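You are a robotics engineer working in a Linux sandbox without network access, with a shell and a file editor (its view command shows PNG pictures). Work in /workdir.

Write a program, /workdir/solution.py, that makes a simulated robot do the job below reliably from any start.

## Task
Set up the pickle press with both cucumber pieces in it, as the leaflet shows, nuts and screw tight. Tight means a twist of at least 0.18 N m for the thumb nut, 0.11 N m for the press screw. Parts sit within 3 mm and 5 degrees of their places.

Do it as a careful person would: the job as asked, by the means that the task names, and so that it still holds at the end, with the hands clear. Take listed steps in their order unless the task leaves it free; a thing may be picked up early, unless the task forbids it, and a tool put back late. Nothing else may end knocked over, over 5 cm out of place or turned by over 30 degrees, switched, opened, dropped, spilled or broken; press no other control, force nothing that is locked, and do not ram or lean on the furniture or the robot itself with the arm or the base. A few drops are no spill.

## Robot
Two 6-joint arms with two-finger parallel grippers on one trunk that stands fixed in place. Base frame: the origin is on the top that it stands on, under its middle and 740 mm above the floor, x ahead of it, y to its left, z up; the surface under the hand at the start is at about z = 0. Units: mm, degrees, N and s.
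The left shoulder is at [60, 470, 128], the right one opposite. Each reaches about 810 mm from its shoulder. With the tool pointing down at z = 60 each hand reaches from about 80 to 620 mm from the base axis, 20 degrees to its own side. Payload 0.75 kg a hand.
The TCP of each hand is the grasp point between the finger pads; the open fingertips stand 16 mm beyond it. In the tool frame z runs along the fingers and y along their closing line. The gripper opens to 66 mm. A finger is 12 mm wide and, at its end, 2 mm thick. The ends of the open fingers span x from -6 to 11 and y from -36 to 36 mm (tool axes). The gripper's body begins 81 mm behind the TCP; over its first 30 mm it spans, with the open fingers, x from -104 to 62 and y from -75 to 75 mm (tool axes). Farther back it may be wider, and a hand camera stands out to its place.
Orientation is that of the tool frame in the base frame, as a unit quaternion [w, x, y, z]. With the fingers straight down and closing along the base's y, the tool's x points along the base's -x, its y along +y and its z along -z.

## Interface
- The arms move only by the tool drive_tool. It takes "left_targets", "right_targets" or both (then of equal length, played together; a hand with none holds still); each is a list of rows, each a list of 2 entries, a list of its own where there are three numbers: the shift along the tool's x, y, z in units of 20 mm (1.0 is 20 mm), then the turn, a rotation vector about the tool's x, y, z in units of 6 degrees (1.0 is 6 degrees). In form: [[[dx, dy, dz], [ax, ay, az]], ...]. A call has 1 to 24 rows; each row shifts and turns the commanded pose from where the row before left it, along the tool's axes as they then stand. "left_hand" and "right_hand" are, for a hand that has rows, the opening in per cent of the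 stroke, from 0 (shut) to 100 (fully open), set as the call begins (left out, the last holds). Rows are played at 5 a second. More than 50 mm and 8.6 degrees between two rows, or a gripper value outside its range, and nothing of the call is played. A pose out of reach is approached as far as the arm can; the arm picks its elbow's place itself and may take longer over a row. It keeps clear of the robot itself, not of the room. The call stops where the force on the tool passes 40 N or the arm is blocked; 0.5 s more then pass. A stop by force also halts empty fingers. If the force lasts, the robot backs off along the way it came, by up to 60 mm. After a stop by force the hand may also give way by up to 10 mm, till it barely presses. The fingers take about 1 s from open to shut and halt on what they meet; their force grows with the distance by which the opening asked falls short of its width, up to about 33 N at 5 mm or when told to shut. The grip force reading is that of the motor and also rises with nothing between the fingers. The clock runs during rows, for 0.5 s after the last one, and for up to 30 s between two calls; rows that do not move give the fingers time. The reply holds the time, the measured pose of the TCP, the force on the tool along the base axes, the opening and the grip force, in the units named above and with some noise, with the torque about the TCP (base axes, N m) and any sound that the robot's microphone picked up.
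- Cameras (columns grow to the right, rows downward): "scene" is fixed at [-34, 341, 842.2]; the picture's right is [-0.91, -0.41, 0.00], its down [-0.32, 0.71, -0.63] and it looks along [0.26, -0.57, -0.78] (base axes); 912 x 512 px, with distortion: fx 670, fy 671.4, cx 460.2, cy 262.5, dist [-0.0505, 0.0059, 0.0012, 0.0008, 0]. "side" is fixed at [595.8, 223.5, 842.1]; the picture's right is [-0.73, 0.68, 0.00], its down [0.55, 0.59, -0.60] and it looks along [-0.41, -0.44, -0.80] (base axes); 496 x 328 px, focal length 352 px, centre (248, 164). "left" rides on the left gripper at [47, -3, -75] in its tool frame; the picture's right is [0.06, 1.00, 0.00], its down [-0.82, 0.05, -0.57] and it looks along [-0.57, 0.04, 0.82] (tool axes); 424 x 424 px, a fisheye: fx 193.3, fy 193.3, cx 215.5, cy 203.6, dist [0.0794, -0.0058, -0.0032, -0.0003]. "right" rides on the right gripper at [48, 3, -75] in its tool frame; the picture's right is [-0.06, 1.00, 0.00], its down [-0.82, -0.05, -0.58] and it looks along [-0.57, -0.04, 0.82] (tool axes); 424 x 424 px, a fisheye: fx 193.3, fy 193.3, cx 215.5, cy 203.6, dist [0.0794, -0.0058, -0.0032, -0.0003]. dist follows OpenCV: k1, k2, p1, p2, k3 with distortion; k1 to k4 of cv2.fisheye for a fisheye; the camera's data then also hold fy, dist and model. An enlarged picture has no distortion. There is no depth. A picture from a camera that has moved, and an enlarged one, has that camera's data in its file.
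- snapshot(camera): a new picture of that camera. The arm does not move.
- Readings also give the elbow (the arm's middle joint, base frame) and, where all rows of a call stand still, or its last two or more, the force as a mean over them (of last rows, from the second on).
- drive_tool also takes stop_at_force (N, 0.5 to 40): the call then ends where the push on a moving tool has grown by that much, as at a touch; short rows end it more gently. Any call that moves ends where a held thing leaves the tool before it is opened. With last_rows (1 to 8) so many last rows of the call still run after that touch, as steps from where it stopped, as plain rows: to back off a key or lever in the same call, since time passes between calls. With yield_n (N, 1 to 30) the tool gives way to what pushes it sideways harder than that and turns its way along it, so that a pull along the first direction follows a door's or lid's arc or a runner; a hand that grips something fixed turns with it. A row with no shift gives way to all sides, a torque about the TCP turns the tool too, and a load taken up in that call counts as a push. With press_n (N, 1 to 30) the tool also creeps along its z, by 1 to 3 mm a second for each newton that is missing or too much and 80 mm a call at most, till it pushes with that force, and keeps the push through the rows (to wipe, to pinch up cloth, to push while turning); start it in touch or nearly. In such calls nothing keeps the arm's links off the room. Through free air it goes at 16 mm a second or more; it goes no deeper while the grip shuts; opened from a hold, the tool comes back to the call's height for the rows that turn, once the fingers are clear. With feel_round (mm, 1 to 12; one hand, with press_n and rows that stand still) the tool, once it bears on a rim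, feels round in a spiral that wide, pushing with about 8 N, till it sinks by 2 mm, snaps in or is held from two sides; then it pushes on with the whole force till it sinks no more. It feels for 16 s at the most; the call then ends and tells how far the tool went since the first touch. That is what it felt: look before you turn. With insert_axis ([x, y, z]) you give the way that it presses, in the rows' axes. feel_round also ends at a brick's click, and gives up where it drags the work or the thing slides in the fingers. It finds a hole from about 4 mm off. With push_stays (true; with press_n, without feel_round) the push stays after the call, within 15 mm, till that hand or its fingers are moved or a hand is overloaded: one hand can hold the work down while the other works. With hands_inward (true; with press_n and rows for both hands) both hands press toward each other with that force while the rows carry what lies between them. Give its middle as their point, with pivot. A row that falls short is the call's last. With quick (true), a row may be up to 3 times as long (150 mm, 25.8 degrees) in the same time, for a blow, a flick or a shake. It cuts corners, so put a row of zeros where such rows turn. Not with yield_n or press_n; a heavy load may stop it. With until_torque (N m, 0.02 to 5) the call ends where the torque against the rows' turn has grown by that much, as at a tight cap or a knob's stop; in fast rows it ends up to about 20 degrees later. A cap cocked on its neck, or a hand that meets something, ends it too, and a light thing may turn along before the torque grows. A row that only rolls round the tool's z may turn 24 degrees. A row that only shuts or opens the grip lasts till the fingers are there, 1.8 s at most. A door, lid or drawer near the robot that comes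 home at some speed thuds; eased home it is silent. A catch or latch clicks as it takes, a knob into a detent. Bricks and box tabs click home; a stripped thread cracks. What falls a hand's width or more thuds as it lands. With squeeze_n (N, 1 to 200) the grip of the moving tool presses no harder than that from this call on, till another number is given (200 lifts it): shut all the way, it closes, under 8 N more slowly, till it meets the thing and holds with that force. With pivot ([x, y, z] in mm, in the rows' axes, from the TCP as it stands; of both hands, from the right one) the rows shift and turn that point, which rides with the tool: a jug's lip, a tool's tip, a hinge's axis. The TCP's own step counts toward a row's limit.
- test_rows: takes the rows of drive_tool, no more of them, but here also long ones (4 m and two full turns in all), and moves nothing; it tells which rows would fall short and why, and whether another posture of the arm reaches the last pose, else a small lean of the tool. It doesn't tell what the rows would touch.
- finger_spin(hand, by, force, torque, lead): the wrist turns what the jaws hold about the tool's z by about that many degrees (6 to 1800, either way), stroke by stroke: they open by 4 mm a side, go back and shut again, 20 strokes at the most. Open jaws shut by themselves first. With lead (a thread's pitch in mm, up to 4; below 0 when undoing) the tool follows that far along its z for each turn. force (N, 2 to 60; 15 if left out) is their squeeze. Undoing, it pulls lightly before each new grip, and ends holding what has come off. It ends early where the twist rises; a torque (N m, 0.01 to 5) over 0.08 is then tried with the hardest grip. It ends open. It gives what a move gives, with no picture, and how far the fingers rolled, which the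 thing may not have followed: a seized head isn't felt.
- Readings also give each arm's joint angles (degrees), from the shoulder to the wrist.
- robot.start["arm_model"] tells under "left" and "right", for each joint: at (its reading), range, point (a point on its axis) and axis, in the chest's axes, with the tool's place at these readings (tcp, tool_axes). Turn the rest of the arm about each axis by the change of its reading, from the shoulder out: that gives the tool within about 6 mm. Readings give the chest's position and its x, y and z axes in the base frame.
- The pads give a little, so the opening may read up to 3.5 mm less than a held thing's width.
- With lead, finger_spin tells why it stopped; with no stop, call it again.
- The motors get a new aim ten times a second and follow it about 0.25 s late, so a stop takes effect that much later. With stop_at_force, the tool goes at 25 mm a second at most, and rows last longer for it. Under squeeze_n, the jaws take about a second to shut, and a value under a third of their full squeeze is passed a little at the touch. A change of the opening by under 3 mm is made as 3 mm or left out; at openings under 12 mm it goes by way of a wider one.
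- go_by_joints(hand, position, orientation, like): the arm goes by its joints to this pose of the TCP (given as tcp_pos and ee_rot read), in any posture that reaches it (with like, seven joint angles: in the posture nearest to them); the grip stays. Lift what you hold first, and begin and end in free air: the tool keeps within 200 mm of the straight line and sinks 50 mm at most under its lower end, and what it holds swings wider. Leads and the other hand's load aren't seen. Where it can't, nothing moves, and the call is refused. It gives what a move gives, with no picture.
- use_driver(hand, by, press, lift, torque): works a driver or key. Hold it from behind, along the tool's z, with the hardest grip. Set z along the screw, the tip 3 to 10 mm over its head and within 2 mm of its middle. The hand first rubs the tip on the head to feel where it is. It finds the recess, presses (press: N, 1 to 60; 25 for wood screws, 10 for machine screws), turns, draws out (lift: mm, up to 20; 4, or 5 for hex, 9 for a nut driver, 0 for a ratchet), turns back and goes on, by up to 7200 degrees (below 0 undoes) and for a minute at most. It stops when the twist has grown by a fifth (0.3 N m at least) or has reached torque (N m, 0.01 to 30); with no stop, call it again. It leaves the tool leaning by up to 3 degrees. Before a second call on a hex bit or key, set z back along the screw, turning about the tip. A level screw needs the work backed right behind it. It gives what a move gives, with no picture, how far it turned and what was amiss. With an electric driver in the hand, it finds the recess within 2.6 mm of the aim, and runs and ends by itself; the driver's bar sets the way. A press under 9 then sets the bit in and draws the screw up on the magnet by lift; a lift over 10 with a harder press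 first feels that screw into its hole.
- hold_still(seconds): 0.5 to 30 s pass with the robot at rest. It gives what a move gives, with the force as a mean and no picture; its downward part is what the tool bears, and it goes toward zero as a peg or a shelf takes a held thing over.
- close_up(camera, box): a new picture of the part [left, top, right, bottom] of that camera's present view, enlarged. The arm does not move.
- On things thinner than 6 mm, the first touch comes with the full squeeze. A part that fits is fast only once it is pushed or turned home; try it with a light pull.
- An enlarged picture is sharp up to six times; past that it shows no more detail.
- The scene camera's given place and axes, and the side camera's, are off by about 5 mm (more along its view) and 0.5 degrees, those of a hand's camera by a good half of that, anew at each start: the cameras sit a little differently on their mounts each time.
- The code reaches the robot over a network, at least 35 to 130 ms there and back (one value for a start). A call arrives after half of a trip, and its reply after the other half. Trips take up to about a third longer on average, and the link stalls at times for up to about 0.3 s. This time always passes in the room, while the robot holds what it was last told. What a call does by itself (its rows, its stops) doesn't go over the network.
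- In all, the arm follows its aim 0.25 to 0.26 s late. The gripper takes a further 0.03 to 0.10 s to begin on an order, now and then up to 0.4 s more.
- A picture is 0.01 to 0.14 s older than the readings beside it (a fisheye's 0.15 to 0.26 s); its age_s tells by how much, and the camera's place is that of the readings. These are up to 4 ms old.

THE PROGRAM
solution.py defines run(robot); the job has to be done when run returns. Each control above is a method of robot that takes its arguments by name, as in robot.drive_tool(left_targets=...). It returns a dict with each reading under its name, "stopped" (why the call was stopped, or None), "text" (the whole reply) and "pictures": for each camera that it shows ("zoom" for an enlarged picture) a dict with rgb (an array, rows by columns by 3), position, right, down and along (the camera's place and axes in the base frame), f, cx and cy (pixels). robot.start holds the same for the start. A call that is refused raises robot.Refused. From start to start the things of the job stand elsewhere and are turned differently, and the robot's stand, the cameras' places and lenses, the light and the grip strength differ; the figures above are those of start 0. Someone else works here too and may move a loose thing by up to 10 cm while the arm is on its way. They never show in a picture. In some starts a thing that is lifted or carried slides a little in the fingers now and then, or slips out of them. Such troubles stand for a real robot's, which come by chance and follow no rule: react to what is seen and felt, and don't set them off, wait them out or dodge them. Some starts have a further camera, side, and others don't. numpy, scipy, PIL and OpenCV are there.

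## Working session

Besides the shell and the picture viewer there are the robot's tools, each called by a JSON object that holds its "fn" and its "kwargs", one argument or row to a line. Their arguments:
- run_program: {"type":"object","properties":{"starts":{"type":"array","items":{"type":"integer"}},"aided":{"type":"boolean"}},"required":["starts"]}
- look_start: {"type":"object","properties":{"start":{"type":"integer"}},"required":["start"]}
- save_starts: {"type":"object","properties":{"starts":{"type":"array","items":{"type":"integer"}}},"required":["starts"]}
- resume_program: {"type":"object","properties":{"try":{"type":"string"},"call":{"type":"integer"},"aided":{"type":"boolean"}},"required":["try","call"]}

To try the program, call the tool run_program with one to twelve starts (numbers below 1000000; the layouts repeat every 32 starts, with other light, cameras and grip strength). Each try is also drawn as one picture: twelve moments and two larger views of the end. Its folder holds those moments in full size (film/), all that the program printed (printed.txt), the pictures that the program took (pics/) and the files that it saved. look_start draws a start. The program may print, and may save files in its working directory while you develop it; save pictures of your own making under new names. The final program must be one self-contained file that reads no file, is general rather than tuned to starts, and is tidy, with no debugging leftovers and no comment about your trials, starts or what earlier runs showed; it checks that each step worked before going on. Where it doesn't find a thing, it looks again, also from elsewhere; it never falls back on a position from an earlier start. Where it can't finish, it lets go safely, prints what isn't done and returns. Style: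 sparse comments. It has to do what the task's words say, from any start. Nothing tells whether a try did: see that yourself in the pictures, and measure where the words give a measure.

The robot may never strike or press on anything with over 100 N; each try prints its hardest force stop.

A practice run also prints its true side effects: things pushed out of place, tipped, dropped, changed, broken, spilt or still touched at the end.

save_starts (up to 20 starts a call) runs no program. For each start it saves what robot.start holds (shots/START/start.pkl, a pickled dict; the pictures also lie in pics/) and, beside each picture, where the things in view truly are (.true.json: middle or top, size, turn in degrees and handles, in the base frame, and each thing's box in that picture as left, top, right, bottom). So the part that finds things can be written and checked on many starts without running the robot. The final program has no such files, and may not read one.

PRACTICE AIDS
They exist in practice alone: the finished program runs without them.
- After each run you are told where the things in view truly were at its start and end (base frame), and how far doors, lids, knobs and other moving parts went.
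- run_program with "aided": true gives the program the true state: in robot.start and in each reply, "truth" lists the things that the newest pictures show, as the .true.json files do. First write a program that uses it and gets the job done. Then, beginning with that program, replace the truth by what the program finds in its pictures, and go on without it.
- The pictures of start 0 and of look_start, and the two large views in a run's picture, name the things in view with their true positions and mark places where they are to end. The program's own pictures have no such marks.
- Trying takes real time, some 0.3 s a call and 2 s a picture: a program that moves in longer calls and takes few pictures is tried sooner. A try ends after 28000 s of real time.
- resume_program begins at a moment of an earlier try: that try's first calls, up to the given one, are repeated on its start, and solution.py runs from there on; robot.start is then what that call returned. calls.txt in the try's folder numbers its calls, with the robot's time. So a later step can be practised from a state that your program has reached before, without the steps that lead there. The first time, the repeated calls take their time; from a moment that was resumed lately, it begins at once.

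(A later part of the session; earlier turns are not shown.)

```bash
cd /workdir && cat src/40_find.py src/50_arm.py src/60_survey.py
```

```text
# ---------------------------------------------------------------- finding things

TABLE = (-60, 620, -620, 440)

# colour, height at which it shows, length, width, corner radius, turn after which it looks the same
PATTERNS = {
    "frame": ("wood", 16, 226, 132, 2, 180), "yoke": ("wood", 12, 216, 36, 1, 180), "lid": ("wood", 6, 118, 74, 8, 180),
    "stand": ("wood", 15, 51, 51, 1, 90), "board": ("straw", 6, 100, 112, 1, 180), "nut": ("brass", 11, 28, 28, 14, 0),
    "cucumber": ("green", 15, 98, 30, 4, 180), "screw": ("red", 21, 25, 41, 5, 180), "cartridge": ("blue", 75, 54, 54, 27, 0),
    "dish": ("bead", DISH_H - 1.5, DISH_L - 3, DISH_W - 3, 8.5, 180),
}


def colour_maps(view):
    """How much each pixel looks like each material, and which pixels show the table's things at all."""
    if view.colours is None:
        hue, sat, val = cv2.split(cv2.cvtColor(view.rgb / 255, cv2.COLOR_RGB2HSV))
        hue = (hue + 60) % 360 - 60

        def over(v, level, soft):
            return np.clip((v - level) / soft + 0.5, 0, 1)

        def shade(low, high, saturation):
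            return over(hue, low, 4) * over(-hue, -high, 4) * over(sat, saturation, 0.1) * over(val, 0.2, 0.1)

        size = 2 * int(max(2, view.f[0] / 80)) + 1
        red, blue = view.rgb[..., 0], view.rgb[..., 2]
        dark, cool = (cv2.morphologyEx(v, cv2.MORPH_BLACKHAT, np.ones((size, size))) for v in (red, red - blue))
        bead = over(dark, 14, 12) * over(cool, 8, 6) * over(blue - red, 0, 10)
        maps = dict(
            wood=shade(16, 40, 0.2), brass=shade(39, 60, 0.55), green=shade(72, 140, 0.22), red=shade(-18, 12, 0.35),
            straw=shade(41, 64, 0.22), blue=shade(190, 220, 0.42), bead=cv2.dilate(bead, np.ones((2, 2))),
            clear=(view.mask == 0) & ((val > 0.24) | (sat > 0.35)))
        view.colours = {name: np.uint8(share * 255) for name, share in maps.items()}
    return view.colours


def plan_view(views, colour, cells):
    """The share of a colour at these points, over all the views, and where any view sees them."""
    total = weight = np.zeros(cells.shape[:2], np.float32)
    for view in views:
        uv, maps, ray = view.project(cells), colour_maps(view), view.origin - cells
        steep = np.clip(unit(ray)[..., 2] - 0.45, 0, 1)
        w = view.inside(uv) * (sample(maps["clear"], uv) / 255) * steep * view.f[0] / norm(ray, axis=-1)
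        total, weight = total + w * sample(maps[colour], uv) / 255, weight + w
    return np.float32(total / (weight + 1e-6)), np.float32(weight > 0.01)


def candidates(kind, views, others, area, floor, count):
    """The likeliest places of a thing that lies on this floor: (score, x, y, yaw)."""
    colour, height, length, width, r, period = PATTERNS[kind]
    cell = 2.5 if kind == "dish" else np.clip(length / 30, 2.5, 5)
    x, y = np.meshgrid(np.arange(area[0], area[1], cell), np.arange(area[2], area[3], cell), indexing="ij")
    cells = np.dstack([x, y, np.full_like(x, floor + height)])
    share, seen = plan_view(views, colour, cells)
    for other in others:
        if other.kind in PATTERNS and other.kind != "dish" and floor < 1 and other.p[2] < 30:
            level = cells * (1, 1, 0) + (0, 0, other.p[2] + (other.kind not in ("cucumber", "screw")))
            if other.kind != "board" or kind == "nut":
                seen *= other.distance(level) > 1
    half = int((np.hypot(length, width) / 2 + 14) / cell)
    grid = np.dstack([*np.mgrid[-half:half + 1, -half:half + 1] * cell, np.zeros((2 * half + 1,) * 2)])
    best, turned = np.full_like(share, -1), np.zeros_like(share)
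    for yaw in np.arange(0, period or 1, 5 if length > 100 else 9):
        d = prism_distance(apply(turn(z=-yaw), grid), (length, width, r, -999, 999, 0, 0))
        inner, outer = (np.abs(d) < 2.2, np.abs(np.abs(d) - 9) < 3) if kind == "dish" else (d < -1, np.abs(d - 8) < 4)
        (a, na), (b, nb) = ([cv2.filter2D(m, -1, np.float32(k / k.sum()), borderType=cv2.BORDER_CONSTANT)
                             for m in (share * seen, seen)] for k in (inner, outer))
        score = a / np.maximum(na, 0.7) - b / np.maximum(nb, 0.3)
        turned[score > best] = yaw
        best = np.maximum(best, score)
    out = []
    while len(out) < count and best.max() > 0.15:
        i = np.unravel_index(best.argmax(), best.shape)
        out.append((best[i], x[i], y[i], turned[i]))
        best[np.hypot(x - x[i], y - y[i]) < max(0.7 * min(length, width), 0.3 * length)] = -1
    return out


def lying(kind, x, y, floor, yaw):
    """The ways in which a thing may lie whose colour shows at this place."""
    if kind == "cucumber":
        ways = [(flat(x, y, floor + CUCUMBER_R + 1, yaw) @ turn(y=90), vec(30, 30, 3, 4, 4, 20))]
    elif kind == "screw":
        ways = [(flat(x, y, floor + 21, yaw + flip) @ turn(y=-lean), vec(30, 30, 1, 1.5, 1.5, 20))
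                for flip in (0, 180) for lean in (90, 68)] + [(shift(x, y, floor + KNOB_HALF) @ turn(x=180), RESTING)]
    else:
        ways = [(flat(x, y, floor, yaw), RESTING)]
    return [Thing(kind, T, sigma) for T, sigma in ways]


def best_views(views, thing, count):
    def worth(view):
        uv = view.project(thing.p + np.mgrid[-1:2, -1:2, 0:1].reshape(3, -1).T * min(PATTERNS[thing.kind][2:4]) / 2)
        return view.shows(uv).mean() * view.f[0] / norm(view.origin - thing.p) * unit(view.origin - thing.p)[2]
    return sorted(views, key=worth, reverse=True)[:count]


def find(kind, views, others=(), area=TABLE, floor=0.0, count=4):
    """Things of this kind whose outlines fit the views, the most convincing first."""
    found = []
    for score, x, y, yaw in candidates(kind, views, others, area, floor, count):
        ways = lying(kind, x, y, floor, yaw)
        for thing in ways:
            fit(best_views(views, thing, 4), [thing], (8, 4, 2), others)
        thing = max(ways, key=lambda t: t.support)
        thing.score = score
        if thing.support > 0.35 and thing.seen >= 12 and norm(thing.p[:2] - (x, y)) < 20:
            found.append(thing)
    return sorted(found, key=lambda t: -t.score * t.support)


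# ---------------------------------------------------------------- the room

class Room:
    """What is known to stand round the robot."""

    def __init__(self):
        self.parts, self.hands, self.frame = [], [], None
        self.fixtures = [Thing("trunk", pose(), solids=[(104, 104, 52, 0, 70, 0, 0), (64, 64, 32, 0, 900, 0, 0)])] + [
            Thing("mount", shift(60, y, 0), solids=[(216, 212, 85, 0, 93, 0, 0), (140, 140, 70, 0, 160, 0, 0),
                                                    (110, 90, 5, 0, 80, -110, 0)]) for y in (-470, 470)]

    def all(self, kind):
        return [t for t in self.parts if t.kind == kind]

    def without(self, *things):
        return [t for t in self.parts if t not in things]

    def edge(self):
        """The room is known to be free only a little beyond the parts and the right arm's mount."""
        return min([t.p[1] for t in self.parts] + [-470]) - 92

    def gaps(self, balls, skip=()):
        """For each obstacle, how far each set of balls keeps from it; the last is the leaflet's possible place."""
        P, r = balls[..., :3], balls[..., 3]
        x, y, z = np.moveaxis(P, -1, 0)
        gaps = [t.distance(P) for t in self.without(*skip) + self.hands + self.fixtures]
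        gaps.append(y - self.edge())
        fx, fy = self.frame.p[:2] if self.frame else (np.inf, 0)
        gaps.append(np.maximum.reduce([(fx + 88 - x) * 0.89 + z * 0.45, np.abs(y - fy) - 300, z - 270]))
        return np.minimum((np.array(gaps) - r).min(-1), 1e3)


# ---------------------------------------------------------------- moving an arm

STILL = [[0, 0, 0], [0, 0, 0]]
OPEN = 66.0
# By how much a joint's aim has to lead it, going backward and forward; its growth with reach; how far it may vary.
LAG = np.array([(-0.17, -2.22, -0.6, 0, -0.2, 0), (0.14, -0.2, 0.15, 0, -0.2, 0)])
LAG_REACH = np.array([(0, -2.1, 0, 0, 0, 0), (0, -1.1, 0, 0, 0, 0)])
LAG_RANGE = vec(0.25, 0.7, 0.8, 0.3, 0.6, 0.2)
WRIST = np.arange(6) > 2  # these joints stick and slip by coarse steps
ROUGH, FAIR, FINE = vec(2, 2, 3, 2, 2, 2), vec(0.8, 0.8, 1.5, 1, 1, 1), vec(0.4, 0.4, 1.5, 1, 1, 2)


class Arm:
    """One arm. Its joints lag behind their aim by friction and sag, which are learned as it goes."""

    def __init__(self, robot, name, room):
        self.robot, self.name, self.room = robot, name, room
        self.side = 1 if name == "left" else -1
        self.shoulder = vec(60, 470 * self.side, 128)
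        self.held = self.grip = self.grasp = self.gain = None
        self.read(robot.start)
        self.rig = Rig(self.shoulder, inv(chain(self.shoulder, self.q)[0]) @ camera_pose(robot.start["pictures"][name]))
        self.aim, self.aim_known = self.q.copy(), False
        self.lag, self.way, self.failures = LAG.copy(), np.zeros(6), []

    def read(self, reply):
        self.reply, self.width = reply, float(reply[self.name + "_gripper_width"])
        self.force, self.twist = vec(*reply[self.name + "_force"]), reply[self.name + "_ft_torque"][2]
        q = np.delete(reply[self.name + "_joint angles"], 2) * vec(-self.side, 1, 1, -self.side, 1, -self.side)
        tcp = pose(reply[self.name + "_tcp_pos"], Rotation.from_quat(np.roll(reply[self.name + "_ee_rot"], -1)).as_matrix())
        J = twists(self.shoulder, q)
        self.q = q + np.linalg.solve(J.T @ J + np.eye(6), J.T @ between(chain(self.shoulder, q)[0], tcp))
        if self.held:
            self.held.T = self.T @ inv(self.grasp)

    @property
    def T(self):
        return self.rig.tool(self.q)

    def reaches(self, T, margin=0.0):
        q = self.rig.solve(T)
        return bool(np.all((q > Q_LOW + margin) & (q < Q_HIGH - margin))) and self.elbow_room(q) > 0

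    def elbow_room(self, q):
        """How far the top of the upper arm, which swings back for near poses, keeps from the room's edge."""
        return self.shoulder[1] + UPPER * np.sin(np.radians(q[1])) * np.sin(np.radians(q[0])) - 32 - self.room.edge()

    def balls(self, q, load):
        """The hand with its load and the forearm, as balls."""
        T, _, points = chain(self.shoulder, q + self.rig.offsets(q))
        centres = np.vstack([apply(T, load[:, :3]), np.linspace(points[3], points[2], 5)[1:]])
        return np.column_stack([centres, np.r_[load[:, 3], 28, 28, 28, 35]])

    def load(self, width):
        if not self.held:
            return hand_balls(width)
        skin = apply(inv(self.grasp), self.held.skin())
        return np.vstack([hand_balls(width), np.column_stack([skin, np.zeros(len(skin))])])

    def drive(self, rows, opening=None, **options):
        """Tells whether all the rows were played."""
        if opening is not None:
            options[self.name + "_hand"] = float(np.clip(100 * opening / OPEN, 0, 100))
        for first in range(0, len(rows), 24):
            self.read(self.robot.drive_tool(**{self.name + "_targets": rows[first:first + 24]}, **options))
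            if self.reply["stopped"] or "out of reach" in self.reply["text"]:
                self.forget_aim()
                return False
        return True

    def lags(self, q):
        return self.lag + LAG_REACH * self.rig.levers(q)[0]

    def forget_aim(self):
        self.aim, self.aim_known, self.way = self.q + self.lags(self.q).mean(0), False, np.zeros(6)

    def regain_aim(self):
        """In free air: gives the arm an absolute aim again."""
        if not self.aim_known:
            aim = self.q + self.lags(self.q).mean(0)
            T = chain(self.shoulder, aim)[0]
            try:
                reply = self.robot.go_by_joints(
                    hand=self.name, position=T[:3, 3].tolist(), like=list(self.reply[self.name + "_joint angles"]),
                    orientation=np.roll(Rotation.from_matrix(T[:3, :3]).as_quat(), 1).tolist())
            except self.robot.Refused:
                return
            self.aim, self.aim_known = aim, True
            self.read(reply)

    def rows_along(self, aims, pace):
        """Rows that take the aim through these joint angles, at no more than pace mm a row."""
        dense = [self.aim]
        for q in aims:
            dense += list(np.linspace(dense[-1], q, 2 + int(np.abs(q - dense[-1]).max() / 3))[1:])
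        poses = [chain(self.shoulder, q)[0] for q in dense]
        steps = np.array([between(A, B) for A, B in zip(poses, poses[1:])])
        cost = np.max([norm(steps[:, :3], axis=1) / pace, norm(steps[:, 3:], axis=1) / 7.5,
                       np.abs(np.diff(dense, axis=0)).max(1) / 9], axis=0)
        total = np.r_[0, np.cumsum(cost + 1e-9)]
        rows, A = [], poses[0]
        for s in np.linspace(0, total[-1], 2 + int(total[-1]))[1:]:
            B = chain(self.shoulder, np.array([np.interp(s, total, column) for column in np.transpose(dense)]))[0]
            step, A = inv(A) @ B, B
            rows.append([(step[:3, 3] / 20).tolist(), (rotvec(step) / 6).tolist()])
        self.aim = dense[-1]
        return rows

    def leading_rows(self, legs, pace):
        """Rows that take the joints through the legs' angles; also which joints they use, and where these end."""
        at, used, rows = self.q.copy(), WRIST.copy(), []
        for leg in legs:
            aims = []
            for q in leg:
                moves = np.abs(q - at) > 0.02
                self.way[moves], at[moves] = np.sign(q - at)[moves], q[moves]
                used |= moves
                aims.append(np.where(used, at + np.choose(self.way > 0, self.lags(at)), self.aim))
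            rows += self.rows_along(aims, pace) + [STILL]
        return rows, used, at

    def resting_rows(self):
        """Rows that aim at the middle of the friction, so that the arm stays where it is without creeping."""
        self.way = np.zeros(6)
        return self.rows_along([np.where(WRIST, self.aim, self.q + self.lags(self.q).mean(0))], 40)

    def rolling_rows(self, by, pace=23.5):
        count = 1 + int(abs(by) / pace)
        self.aim = self.aim + vec(0, 0, 0, 0, 0, by)
        return [[[0, 0, 0], [0, 0, by / count / 6]]] * count

    def play(self, legs, pace=40, still=2, learn=True, **options):
        rows, used, at = self.leading_rows(legs, pace)
        if not self.drive(rows + [STILL] * (still - 1), **options):
            return False
        if learn and self.aim_known:
            share = np.where(WRIST, 0.25, 0.8 * used * np.array([self.way < 0, self.way > 0]))
            self.lag = np.clip(self.lag + share * (at - self.q), LAG - LAG_RANGE, LAG + LAG_RANGE)
        return True

    def line(self, A, B):
        steps = 1 + int(max(norm(between(A, B)[:3]) / 8, norm(between(A, B)[3:]) / 4))
        return [self.rig.solve(self.within_reach(blend(A, B, s))) for s in np.linspace(0, 1, steps + 1)[1:]]

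    def within_reach(self, T, bend=Q_LOW[2]):
        """T, moved toward the shoulder or away from it, and leaned, as far as the arm needs."""
        inward = np.r_[unit((self.shoulder - T[:3, 3] + HAND * T[:3, 2])[:2]), 0]
        for _ in range(200):
            q = self.rig.solve(T)
            if q[2] <= bend or self.elbow_room(q) <= 0:
                T = shift(*inward * (1.5 if q[2] <= bend else -3)) @ T
            elif q[4] > Q_HIGH[4]:
                T = nudge(T, np.r_[0, 0, 0, -0.5 * chain(self.shoulder, q)[1][4]])
            else:
                break
        return T

    def leaning(self, T):
        """T, leaned about the TCP as far as the arm needs to reach it with ease."""
        axis = np.cross(unit((T[:3, 3] - self.shoulder) * (1, 1, 0)), (0, 0, 1))
        poses = [nudge(T, np.r_[0, 0, 0, axis * lean]) for lean in sorted(range(-30, 31, 3), key=abs)]
        return next((P for P in poses if self.reaches(P, 8)), self.within_reach(T))

    def go(self, *poses, **options):
        return self.play([self.line(A, B) for A, B in zip((self.T,) + poses, poses)], **options)

    def miss(self, T, tip):
        """The twist that is lacking to T, and the twist that each joint gives, both at a point of the tool."""
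        J, lever = twists(self.shoulder, self.q), self.T[:3, :3] @ tip
        J[:3] += np.radians(np.cross(J[3:].T, lever)).T
        return between(self.T @ pose(tip), T @ pose(tip)), J

    def settle(self, T, tolerance, rounds=6, tip=vec(0, 0, 16)):
        """Small moves, each by those joints that promise the least error, until the tool is at T."""
        for left in range(rounds, -1, -1):
            error, J = self.miss(T, tip)
            error, J, options = error / tolerance, J / tolerance[:, None], []
            if np.abs(error).max() < 1 or not left:
                return bool(np.abs(error).max() < 1)
            for use in itertools.product((0, 1), repeat=6):
                K = J * use
                dq = np.linalg.solve(K.T @ K + 1e-3 * np.eye(6), K.T @ error)
                jitter = np.where(WRIST, 0.15, 0.04 + 0.08 * np.ptp(LAG, axis=0) * (dq * self.way < 0))
                options.append((norm(error - K @ dq) ** 2 + norm(K * jitter) ** 2, dq))
            if not self.play([[self.q + min(options[1:], key=lambda o: o[0])[1]]]):
                return False

    def dip(self, T, tip):
        """The leg of a short move of a point of the tool to its place in T, with the wrist held still."""
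        error, J = self.miss(T, tip)
        step = np.r_[np.linalg.solve(J[:3, :3], error[:3]), 0, 0, 0]
        return [self.q + step * share for share in (0.5, 1)]

    def sink(self, T, tip=vec(0, 0, 16), near=2.5):
        """Goes down to T, pushing harder while it stays short; tells whether it got there."""
        for more in (0, 3, 7):
            if -self.miss(T, tip)[0][2] < near or not self.play([self.dip(shift(z=-more) @ T, tip)], pace=5, learn=False):
                break
        return -self.miss(T, tip)[0][2] < near

    def rolled(self, T):
        """T, turned about its z to where the last joint stands now."""
        return T @ turn(z=self.q[5] - self.rig.solve(T)[5])

    def route(self, T, width):
        """The lowest way up, over and down to T that keeps clear of everything."""
        here, load, best = self.T, self.load(width), None
        for z in np.arange(min(max(here[2, 3], T[2, 3]), 260), 345, 20):
            A, B = (self.within_reach(shift(z=max(0, z - P[2, 3])) @ P, Q_LOW[2] + 10) for P in (here, T))
            a, b = self.rig.solve(A), self.rig.solve(B)
            over = list(np.linspace(a, b, 2 + int(np.abs(b - a).max() / 3)))[1:]
            legs = [self.line(here, A)] * int(apart(here, A) + A[2, 3] - here[2, 3] > 3) + [over]
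            legs += [self.line(B, T)] * int(norm(between(B, T)) > 0.01)
            path = [self.q] + [q for leg in legs for q in leg]
            balls = np.array([self.balls(q, load) for q in path])
            gaps = np.vstack([self.room.gaps(balls, [self.held]), (balls[..., 2] - balls[..., 3]).min(1)])
            need = np.minimum(24, np.minimum(gaps[:, 0], gaps[:, -1]) - 3)
            lack = max((need - gaps.min(1)).max(), 10 * np.max(path[1:] - Q_HIGH), -5 - min(map(self.elbow_room, path)))
            if best is None or lack < best[0] - 1:
                best = lack, legs
            if lack <= 0:
                break
        return best[1]

    def travel(self, T, opening=None, still=2):
        """Goes to T through free air, more slowly after a stop; it ends early where it loses its load."""
        width = self.width
        for pace in (32 if self.held else 45, 20, 12):
            self.regain_aim()
            if self.play(self.route(T, max(self.width, opening or 0)), pace, still, opening=opening):
                return
            if self.held and self.width < width / 2:
                return
            self.lift(30, pace=15, learn=False)
        raise Failed(f"the {self.name} arm is held up on its way")

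    def lift(self, height, **options):
        return self.go(shift(z=height) @ self.T, **options)

    def fingers(self, opening, **options):
        self.drive([STILL] * 2, opening, **options)

    def look(self):
        view = View(self.robot.snapshot(camera=self.name)["pictures"][self.name], self.rig, self.q, self.width)
        self.gain = view.gain
        return view

    def magnify(self, view, points):
        """An enlarged picture of that part of the view which holds the points."""
        uv = np.clip(view.project(points), 0, view.size - 1)
        half = np.clip(np.ptp(uv, axis=0).max() / 2 + 8, 36, 150)
        middle = np.clip((uv.min(0) + uv.max(0)) / 2, half, view.size - 1 - half)
        reply = self.robot.close_up(camera=self.name, box=[int(v) for v in np.r_[middle - half, middle + half]])
        return View(reply["pictures"]["zoom"], self.rig, self.q, self.width, self.gain)

    def vantage(self, point, distance, yaw=0.0, sway=0.0, slant=0.0, offset=35.0):
        """A clear pose with the point in the open part of the picture; the tool leans if it has to."""
        outward, load = heading(point - self.shoulder), self.load(OPEN)
        for lean, extra, more in itertools.product(sorted(range(-35, 50, 7), key=abs), (0, 40, 80), (0, 30, -30)):
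            R = turn(z=outward) @ turn(y=-slant - lean) @ turn(x=sway) @ turn(z=yaw + more) @ DOWN
            T = pose(point) @ R @ shift(-offset, 0, -distance - extra)
            if self.reaches(T, 8) and self.room.gaps(self.balls(self.rig.solve(T), load), [self.held]).min() > 15:
                return T
        return None


# ---------------------------------------------------------------- getting to know the table

WANTED = (("cucumber", 2), ("board", 1), ("screw", 1), ("yoke", 1), ("lid", 1), ("stand", 1), ("nut", 2), ("dish", 1),
          ("cartridge", 1))
SLACK = vec(0.15, 0.15, 0.15, 0.06, 0.06, 0.06)
# Places to look at (x, y toward the arm's own side, the hand's turn) so that the whole table is seen.
LOOKOUTS = ((370, 430, 50), (310, 300, -30), (180, 290, 0), (150, 140, -30), (330, 130, 20))


class Survey:
    """Finds the parts, and with them how each arm and camera truly lies."""

    def __init__(self, robot):
        self.robot, self.room = robot, Room()
        self.arms = [Arm(robot, name, self.room) for name in ("right", "left")]
        self.views = []

    @staticmethod
    def lookout(arm, x, y, yaw):
        arm.travel(arm.vantage(vec(x, y * arm.side, 0), 270, -yaw * arm.side), OPEN, still=4)
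        return arm.look()

    @staticmethod
    def park(arm):
        T = shift(300, 390 * arm.side, 290) @ DOWN
        if norm(between(arm.T, T)[:3]) > 40:
            arm.travel(arm.rolled(T) if arm.held else T, None if arm.held else OPEN)

    @staticmethod
    def locate_camera(arm, views):
        """Takes the camera's place on the hand from where the open fingers show."""
        rig, shifts = arm.rig, []
        for view in views:
            fingers = Fingers(view)
            fit([view], [fingers], (10, 6, 3, 1.5, 1))
            shifts += [(inv(view.tool) @ fingers.T)[:3, 3]] * (fingers.support > 0.75)
        if not shifts:
            raise Failed(f"the {arm.name} hand's camera does not show the fingers")
        rig.x[8:11] -= np.median(shifts, 0)
        rig.mean[8:11], rig.sigma[8:11] = rig.x[8:11], 0.2
        for view in views:
            view.place()
            view.mask = view.hand_mask(view.tool, view.width)

    def sight_frame(self, view):
        area = around(self.room.frame.p, 220) if self.room.frame else TABLE
        for score, x, y, yaw in candidates("frame", [view], (), area, 0, 2):
            frame = Thing("frame", flat(x, y, 0, yaw), vec(30, 30, 20, 5, 5, 20))
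            fit([view], [frame], (20, 12, 6, 3, 2))
            if score > 0.5 and frame.support > 0.8 and frame.seen > 110:
                return frame
        return None

    def add_frame_view(self, view):
        """Lays the view onto the frame, then lets the arm's figures take up the difference."""
        seen, room = self.sight_frame(view), self.room
        if seen is None:
            return False
        if room.frame is None:
            room.frame = Thing("frame", flat(*seen.p[:2], 0, heading(seen.T[:3, 0])))
            room.parts.append(room.frame)
        view.lay_onto(room.frame, nearest(halves(seen.T), room.frame.T))
        self.views.append(view)
        fit(self.views, [room.frame], (3, 2), slack=SLACK, calibrate=True)
        return True

    def calibrate(self, arm):
        spare = [self.lookout(arm, *place) for place in LOOKOUTS]
        self.locate_camera(arm, spare)
        if not (self.room.frame or any(map(self.add_frame_view, spare))):
            raise Failed("the press frame was not found")
        good = 0
        for yaw, sway, distance in ((0, 0, 250), (65, 16, 230), (-65, -16, 230), (-20, 20, 210), (20, -20, 270),
                                    (90, 0, 260), (-90, 0, 260), (0, 0, 300)):
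            T = arm.vantage(self.room.frame.p, distance, yaw, sway)
            if T is not None and good < 5 and T[2, 3] > 170:
                arm.travel(T, still=4)
                good += self.add_frame_view(arm.look())
        if good < 3:
            raise Failed(f"the {arm.name} hand's camera did not get a clear view of the frame")
        self.park(arm)
        return [v for v in spare if v not in self.views]

    def survey(self):
        for arm in self.arms:
            self.park(arm)
        spare = [view for arm in self.arms for view in self.calibrate(arm)]
        for view in spare:
            view.place()
        self.views += spare
        room = self.room
        for kind, count in WANTED:
            for _ in range(count):
                room.parts += find(kind, self.views, room.parts, count=3)[:1]
        marks = [t for t in room.parts if t.kind in ("frame", "dish", "lid", "yoke", "stand", "cucumber") and t.support > 0.5]
        fit(self.views, marks, (6, 3, 2, 1.5), room.parts, SLACK, calibrate=True)
        for thing in room.without(*marks):
            fit(best_views(self.views, thing, 4), [thing], (6, 3, 2), room.parts)
        self.views = []
```

```bash
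cd /workdir && cat src/70_plan.py src/80_handle.py
```

```text
# ---------------------------------------------------------------- choosing grips

HOVER = 50.0
COMFORT = {"cucumber": 3, "screw": 25}  # the room that the hand likes to have round it at the part's goal
LEANS = ((0, 0), (16, 4), (-16, 4), (28, 8), (-28, 8))

# G is the tool's pose in the part's frame; a grip that is not final serves only to move the part elsewhere.
Grip = namedtuple("Grip", "G opening width cost final")
Move = namedtuple("Move", "cost arm grip goal final")


def pinch(x, y, z, yaw, lean):
    """The tool from above with its fingertips at this place, leaning about the closing line."""
    return flat(x, y, z + 0.09 * abs(lean), yaw) @ DOWN @ shift(z=-4) @ turn(y=lean) @ shift(z=-12)


def unrolled(thing):
    """The pose of a cucumber or screw with its y axis level; a screw may also stand on its knob."""
    axis = thing.T[:3, 2]
    if thing.kind == "cucumber":
        return flat(*thing.p, heading(axis)) @ turn(y=tilt(thing.T))
    if thing.kind == "screw" and axis[2] < -0.8:
        return flat(*thing.p, heading(thing.p - (60, np.copysign(470, thing.p[1]), 0))) @ turn(x=180)
    if thing.kind == "screw":
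        return flat(*thing.p, heading(-axis)) @ turn(y=-tilt(thing.T))
    return thing.T


def screw_grips():
    """The screw can be stood up only with the hand leaning over its knob and the camera on the side of its shaft."""
    grips = []
    for flip, roll in itertools.product((0, 180), (0, 20, -20)):
        def at(z, lean, back):
            return shift(z=z) @ turn(z=roll) @ turn(y=90 - lean) @ turn(z=flip) @ DOWN @ shift(-3, 0, -back)

        for (lean, cost), opening in itertools.product(LEANS, (52,) if roll else (60, 51)):
            final = flip == 180 and lean > 20
            cost = cost * (not final) + (60 - opening) / 3 + abs(roll) / 3
            grips.append(Grip(at(0, lean, 9 if roll else 3), opening, 42, cost, final))
        grips += [Grip(at(-28, lean, 6), 26, 12, 4 + abs(roll) / 5 - lean / 4, False) for lean in (0, -20, -45)]
    return grips


def grips_of(thing):
    kind, rounds, grips = thing.kind, range(0, 360, 20), []
    if kind == "screw":
        return screw_grips()
    for lean, cost in LEANS + ((4, 2), (-4, 2)) * (kind == "nut"):
        if kind == "dish":
            walls = [(x, s * (DISH_W - DISH_WALL) / 2, 0, abs(x) / 10) for s in (-1, 1) for x in (-20, 0, 20)]
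            walls += [(s * (DISH_L - DISH_WALL) / 2, 0, 90, 12) for s in (-1, 1)]
            grips += [Grip(pinch(x, y, DISH_H - 24, yaw + flip, lean), 26, DISH_WALL, cost + more, True)
                      for x, y, yaw, more in walls for flip in (0, 180)]
        elif kind == "cucumber":
            grips += [Grip(turn(y=-90) @ turn(x=roll) @ pinch(x, 0, -7, flip, lean), opening, 30,
                           cost + abs(x) / 6 + abs(roll) / 5 + (48 - opening) / 3, True)
                      for x in (0, -25, 25) for flip in (0, 180) for roll, opening in ((0, 48), (0, 38), (15, 40), (-15, 40))]
        elif kind == "yoke":
            grips += [Grip(turn(z=flip) @ pinch(x, 0, 3, 0, lean), 52, 34, cost + abs(x - 20) / 8, True)
                      for x in (-45, -20, 0, 20, 45) for flip in (0, 180)]
        else:
            grips += [Grip(pinch(0, 0, 12 if kind == "lid" else 5, yaw, lean) @ shift(-2), 46, 28, cost,
                           kind == "lid" or abs(lean) < 5) for yaw in rounds]
    return grips


def awkwardness(arm, T, opening, skip, comfort=12.0):
    """What speaks against a pose of the hand; infinite if it cannot be taken."""
    if not arm.reaches(T) or not arm.reaches(shift(z=6) @ T):
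        return np.inf
    q = arm.rig.solve(T)
    balls = arm.balls(q, hand_balls(opening))
    gaps, body = arm.room.gaps(balls, skip), balls[balls[:, 3] > 0]
    tight = min(gaps[:-1].min(), (body[:, 2] - body[:, 3]).min() - 6)
    if tight < 0.5:
        return np.inf
    limits = np.minimum(q - Q_LOW, Q_HIGH - q)
    return (18 * max(0, 1 - tight / comfort) ** 2 + max(0, 15 - gaps[-1]) / 4 + np.maximum(0, 12 - limits).sum() / 3
            + max(0, 15 - arm.elbow_room(q)) / 4 + abs(q[5]) / 90 + 10 * sum(norm(between(T, F)) < 14 for F in arm.failures))


def free_spots(room, thing):
    """Places on the table where the thing has room, the best first."""
    skin, spots = thing.skin(), []
    base = {"cucumber": shift(z=CUCUMBER_R) @ turn(y=90), "screw": shift(z=21) @ turn(y=-90)}.get(thing.kind, pose())
    turned = [turn(z=yaw) @ base for yaw in ((0,) if thing.kind == "nut" else range(0, 360, 30))]
    balls = np.array([np.column_stack([apply(T, skin), np.zeros(len(skin))]) for T in turned])
    for x, y in itertools.product(range(130, 450, 25), range(-400, 260, 25)):
        for T, gap in zip(turned, room.gaps(balls + (x, y, 0, 0), [thing]).min(0)):
            if gap > 9:
                spots.append((max(0, 40 - gap) / 3 + norm(thing.p[:2] - (x, y)) / 150, shift(x, y) @ T))
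    return sorted(spots, key=lambda s: s[0])


def plan(arms, room, thing, goals):
    """The next move of a part: straight to one of its goals, or to a spot from where that can be done."""
    thing.T = unrolled(thing)
    skip, comfort = room.all(thing.kind) if thing.kind == "cucumber" else [thing], COMFORT.get(thing.kind, 12)
    starts, ends, moves = [], [], []
    for arm, grip in itertools.product(arms, grips_of(thing)):
        start = grip.cost + awkwardness(arm, thing.T @ grip.G, grip.opening, [thing])
        costs = [awkwardness(arm, goal @ grip.G, grip.width + 4, skip, comfort) for goal in goals if grip.final] or [np.inf]
        starts.append((start, arm, grip))
        ends.append((min(costs) + grip.cost, arm, grip))
        moves.append(Move(start + min(costs), arm, grip, goals[np.argmin(costs)], True))
    best = min(moves, key=lambda m: m.cost)
    starts, ends = (sorted((o for o in options if o[0] < np.inf), key=lambda o: o[0])[:40] for options in (starts, ends))

    def cheapest(options, spot):
        found = np.inf, None, None
        for cost, arm, grip in options:
            if cost < found[0] and norm(spot[:2, 3] - arm.shoulder[:2]) < 680:
                found = min(found, (cost + awkwardness(arm, spot @ grip.G, grip.opening, [thing]), arm, grip),
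                            key=lambda o: o[0])
        return found

    if starts and ends and best.cost > 18 + ends[0][0]:
        tried = 0
        for cost, spot in free_spots(room, thing):
            if tried > 40 or 14 + cost + starts[0][0] + ends[0][0] > best.cost:
                break
            second = cheapest(ends, spot)[0]
            first, arm, grip = cheapest(starts, spot) if second < np.inf else (np.inf, None, None)
            tried += first < np.inf
            best = min(best, Move(14 + cost + first + second, arm, grip, spot, False), key=lambda m: m.cost)
    if best.cost == np.inf:
        raise Failed(f"no hand can bring the {thing.kind} to its place")
    return best


# ---------------------------------------------------------------- picking and placing

IN_HAND = vec(1.5, 0.8, 0.8, 1.0, 1.5, 1.5)
SLID = vec(6, 1.0, 6, 4, 12, 4)
FOLLOW = vec(6, 6, 1.5, 0.3, 0.3, 3)
SEATED, ASKEW = vec(3, 3, 0.5, 0.3, 0.3, 3), vec(6, 6, 6, 5, 5, 6)
TRIALS = ((0, 0), (0, 0), (1, 1), (-1, -1), (1, -1), (-1, 1))


class Handler(Survey):
    """Takes parts from where they lie to where they belong."""

    def __init__(self, robot):
        super().__init__(robot)
        self.placed, self.guide = [], None

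    def other(self, arm):
        return self.arms[self.arms[0] is arm]

    def use(self, arm):
        self.park(self.other(arm))

    def refit(self, views, thing, guesses=None, axes=np.eye(3)):
        """Fits the thing anew from guesses (pose, spread, reach); a later one has to do clearly better to count."""
        best, others = None, self.room.without(thing)
        for T, sigma, reach in guesses or [(thing.T, thing.sigma, 8)]:
            trial = Thing(thing.kind, T, sigma)
            trial.axes = axes
            fit(views, [trial], np.geomspace(reach, 1.1, 2 + int(np.log2(reach))), others)
            if trial.support > 0.45 and trial.seen > (1.15 * best.seen if best else 11):
                best = trial
                if best.support > 0.85 and best.seen > 25:
                    break
        if best:
            thing.T, thing.support, thing.seen = best.T, best.support, best.seen
        return bool(best)

    def spot(self, thing, views, area):
        """Looks for a loose part in these views."""
        others = self.room.without(thing)
        for found in find(thing.kind, views, others, area)[:1]:
            if found.support > 0.5:
                thing.T, thing.sigma = found.T, found.sigma
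                return True
        return False

    def search(self, thing, arm):
        """Looks for a part that has gone: near its last place first, then all over the table."""
        for yaw in (0, 70, -70):
            T = arm.vantage(thing.p * (1, 1, 0), 240, yaw)
            if T is not None:
                arm.travel(T, OPEN, still=4)
                if self.spot(thing, [arm.look()], around(thing.p, 200)):
                    return
        for seeker in (arm, self.other(arm)):
            self.use(seeker)
            if self.spot(thing, [self.lookout(seeker, *place) for place in LOOKOUTS], TABLE):
                return
        raise Failed(f"the {thing.kind} was not found")

    def refresh(self, view, but):
        """Follows the loose things in a view that may have been moved."""
        for thing in self.room.without(self.room.frame, *self.placed, *but):
            if view.shows(view.project(apply(thing.T, thing.skin()))).mean() > 0.7 and apart(view.T, thing.T) < 260:
                trial = Thing(thing.kind, thing.T, thing.sigma)
                fit([view], [trial], (4, 2), self.room.without(thing))
                if trial.support < 0.35:
                    self.spot(thing, [view], around(thing.p, 140))

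    def close_look(self, arm, thing):
        wide = arm.look()
        return [wide, arm.magnify(wide, apply(thing.T, thing.skin()))]

    def pick(self, arm, thing, grip):
        self.use(arm)
        planned = thing.T
        arm.travel(arm.within_reach(thing.T @ grip.G @ shift(z=-HOVER)), OPEN, still=4)
        views = self.close_look(arm, thing)
        if not self.refit(views, thing):
            if not self.spot(thing, views[:1], around(thing.p, 150)):
                self.search(thing, arm)
            raise Retry
        self.refresh(views[0], [thing])
        T = thing.T @ grip.G
        if apart(planned, thing.T) > 6 or awkwardness(arm, T, grip.opening, [thing]) == np.inf:
            raise Retry
        above = arm.within_reach(T @ shift(z=-min(HOVER, apply(thing.T, thing.skin())[:, 2].max() - T[2, 3] + 22)))
        arm.go(above, opening=grip.opening)
        arm.settle(above, vec(1.5, 1.5, 6, 2, 2, 2), 3)
        free = arm.go(T, pace=15) and norm(between(arm.T, T)[:3]) < 9
        if not (free and (arm.settle(T, vec(1.4, 1.4, 2, 2, 2, 2), 2) or arm.sink(T))):
            arm.failures.append(T)
            arm.go(arm.within_reach(T @ shift(z=-HOVER)), learn=False)
            raise Retry
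        arm.fingers(0, squeeze_n=200)
        if not self.holds(arm, grip):
            arm.failures.append(T)
            self.let_go(arm, grip)
            raise Retry
        inside = inv(arm.T) @ thing.T
        inside[1, 3] -= apply(inside, grip.G[:3, 3])[1]
        arm.held, arm.grip, arm.grasp = thing, grip, inv(inside)
        if thing in self.placed:
            self.placed.remove(thing)

    @staticmethod
    def holds(arm, grip):
        return grip.width - 8 < arm.width < grip.width + 5

    def let_go(self, arm, grip, room=12.0):
        """Opens the fingers and draws them off the part."""
        arm.held = None
        arm.fingers(max(grip.width, arm.width) + room)
        arm.go(arm.within_reach(arm.T @ shift(z=-HOVER)), pace=25, learn=False)

    def lose(self, arm, grip):
        thing = arm.held
        arm.held = None
        arm.fingers(OPEN)
        self.search(thing, arm)
        raise Retry

    def measure_grasp(self, arm, views, firm=True):
        """Takes from the views how the part sits in the fingers, where it may have slid or pivoted."""
        thing = arm.held
        pivoted = [(arm.T @ shift(z=4) @ turn(y=by) @ shift(z=-4) @ inv(arm.grasp), SLID, 10) for by in (0, -12, 12, -24, 24)]
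        seen = self.refit(views, thing, [(thing.T, IN_HAND, 3)] * firm + pivoted, arm.T[:3, :3])
        arm.grasp = inv(thing.T) @ arm.T
        return seen

    def inspect(self, arm, grip):
        """Makes sure of the part in the fingers; returns the wide and the enlarged view."""
        if not self.holds(arm, grip):
            self.lose(arm, grip)
        views = self.close_look(arm, arm.held)
        if not self.measure_grasp(arm, views) and grip.width < 8:
            self.lose(arm, grip)
        return views

    def witness(self, arm, own):
        """A hand cannot see a held part lean toward its camera, so the other hand looks from the side."""
        other = self.other(arm)
        self.room.hands = [Thing("hand", arm.T, solids=HULL)]
        T = other.vantage(self.guide.p + (0, 0, 35), 130, slant=45, offset=-25)
        if T is not None:
            other.travel(T, OPEN, still=4)
            self.side_look(other, arm, own)
            self.park(other)
            arm.read(other.reply)
        self.room.hands = []

    def side_look(self, other, arm, own):
        thing, guide = arm.held, self.guide
        arm.read(other.reply)
        own.q = arm.q
        own.place()
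        wide = other.look()
        close = other.magnify(wide, np.vstack([apply(thing.T, thing.skin()), guide.p]))
        for view in (wide, close):
            view.mask |= view.hand_mask(arm.T, arm.width)
        seen = Thing(guide.kind, guide.T, FOLLOW)
        fit([wide, close], [seen], (10, 6, 3, 1.5, 1.1), self.room.without(guide))
        if seen.support > 0.45:
            close.lay_onto(guide, seen.T)
            self.measure_grasp(arm, [own, close], firm=False)

    def carry(self, arm, grip, goal, height, aside=0.0):
        """Takes the held part to this height over a goal, aside so as not to hide it, and looks at it there."""
        arm.lift(12, pace=15, learn=False, still=1)
        if self.holds(arm, grip):
            arm.travel(arm.leaning(shift(z=height) @ goal @ arm.grasp @ shift(-aside)), still=4)
        return self.inspect(arm, grip)

    def lower(self, arm, goal, entry, tolerance):
        """Lets the part down to its goal, lined up where it enters, this much higher; gives the height that is left."""
        T, thing = goal @ arm.grasp, arm.held
        tip = apply(inv(arm.grasp), (0, 0, SCREW_TIP * (thing.kind == "screw")))
        over = shift(z=max(entry + 5, thing.p[2] - goal[2, 3])) @ T
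        arm.go(*[over] * bool(apart(over, arm.T) > 5), shift(z=entry + 5) @ T, pace=15)
        arm.settle(shift(z=entry + 4) @ T, tolerance, tip=tip)
        if arm.sink(shift(z=max(entry - 6, -1.5)) @ T, tip, 3) and entry > 8:
            if entry > 12:
                arm.go(shift(z=-1) @ T, pace=6, learn=False)
            arm.sink(shift(z=-1) @ T, tip, 3)
        return thing.p[2] - goal[2, 3]

    def move_frame(self, change):
        for thing in [self.room.frame] + self.placed:
            thing.T = change @ thing.T

    def follow(self, views, mark, guess, support, seen=0):
        """Refits a part of the press; where it fits well, all that is built goes along."""
        before = mark.T
        sure = self.refit(views, mark, [(guess, FOLLOW, 6)]) and mark.support > support and mark.seen > seen
        change, mark.T = mark.T @ inv(before), before
        if sure:
            self.move_frame(change)
        return sure

    def follow_frame(self, views):
        """Takes the frame, and a guide on it, as this hand sees them; tells whether the frame is where it was."""
        sure = self.follow(views, self.room.frame, self.room.frame.T, 0.68, 20)
        if self.guide:
            self.follow(views, self.guide, self.guide.T, 0.45)
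        return sure

    def find_frame(self, arm):
        """Looks for the frame from above, with a free hand."""
        frame, arm = self.room.frame, self.other(arm) if arm.held else arm
        self.use(arm)
        for yaw, sway in ((0, 0), (65, 16), (-65, -16), (-20, 20), (20, -20)):
            T = arm.vantage(frame.p, 280, yaw, sway)
            if T is not None:
                arm.travel(T, OPEN, still=4)
                view = arm.look()
                if self.follow([view], frame, scan(view, frame, self.room.without(frame), 120, 4, range(-48, 49, 4)), 0.68, 90):
                    return
        raise Failed("the press frame was not found again")

    def hover(self, arm, grip, place, height, aside):
        """Holds the part over its place on the frame, and measures both."""
        frame, thing = self.room.frame, arm.held
        for again in (False, True):
            wide, close = self.carry(arm, grip, frame.T @ place, height, aside)
            if self.follow_frame([wide] + ([arm.magnify(wide, apply(frame.T @ place, thing.skin()))] if aside else [])) or again:
                break
            self.find_frame(arm)
            self.use(arm)
        if thing.kind == "screw":
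            self.witness(arm, close)

    def build_in(self, arm, grip, place, height, entry, tolerance, near=3.0, aside=0.0):
        """Takes the held part down to its place on the frame, lifting it to look anew where it catches."""
        thing, planned = arm.held, self.room.frame.T @ place @ grip.G
        for ahead, across in TRIALS:
            self.hover(arm, grip, place, height, aside)
            goal = self.room.frame.T @ place
            changed = (np.abs(between(planned, goal @ arm.grasp)) > (12, 12, 12, 5, 5, 8)).any()
            if changed and awkwardness(arm, goal @ arm.grasp, arm.width, self.room.all(thing.kind)) == np.inf:
                break
            offset = apply(turn(z=heading(-arm.T[:3, 0])), (ahead, across, 0))
            left = self.lower(arm, pose(offset) @ goal, entry, tolerance)
            if not self.holds(arm, grip):
                self.lose(arm, grip)
            if left < near:
                return
        self.put_down(arm, grip)
        raise Retry

    def check(self, arm, thing, place, sigma=SEATED):
        """Looks at a part that has been set down, and tells how far off its place on the frame it lies."""
        arm.go(arm.within_reach(shift(z=20) @ arm.T), opening=OPEN, still=4)
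        views = self.close_look(arm, thing)
        if not self.follow_frame(views[:1]):
            self.find_frame(arm)
        goal = self.room.frame.T @ place
        if not self.refit(views, thing, [(goal, sigma, 8), (thing.T, ASKEW, 12)]):
            self.search(thing, arm)
        return between(goal, thing.T)

    def set_aside(self, arm, grip, goal):
        thing = arm.held
        self.refresh(self.carry(arm, grip, goal, 25)[0], [thing])
        self.lower(arm, goal, 2, ROUGH)
        self.let_go(arm, grip)
        thing.T = goal

    def put_down(self, arm, grip):
        """Sets the held part on a free spot of the table."""
        thing, spots = arm.held, []
        for cost, spot in free_spots(self.room, thing):
            cost += awkwardness(arm, spot @ arm.grasp, grip.opening, [thing])
            spots += [(cost, spot)] * int(cost < np.inf)
            if len(spots) > 30:
                break
        if not spots:
            raise Failed(f"there is no room to put the {thing.kind} down")
        self.set_aside(arm, grip, min(spots, key=lambda s: s[0])[1])

    def bring(self, thing, goals, put):
        """Moves the thing until put, which sets it down and checks it, is content."""
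        for _ in range(10):
            try:
                move = plan(self.arms, self.room, thing, goals())
                self.pick(move.arm, thing, move.grip)
                if not move.final:
                    self.set_aside(move.arm, move.grip, move.goal)
                elif put(move.arm, move.grip, inv(self.room.frame.T) @ move.goal):
                    self.placed.append(thing)
                    return
            except Retry:
                continue
        raise Failed(f"the {thing.kind} could not be put in its place")
```

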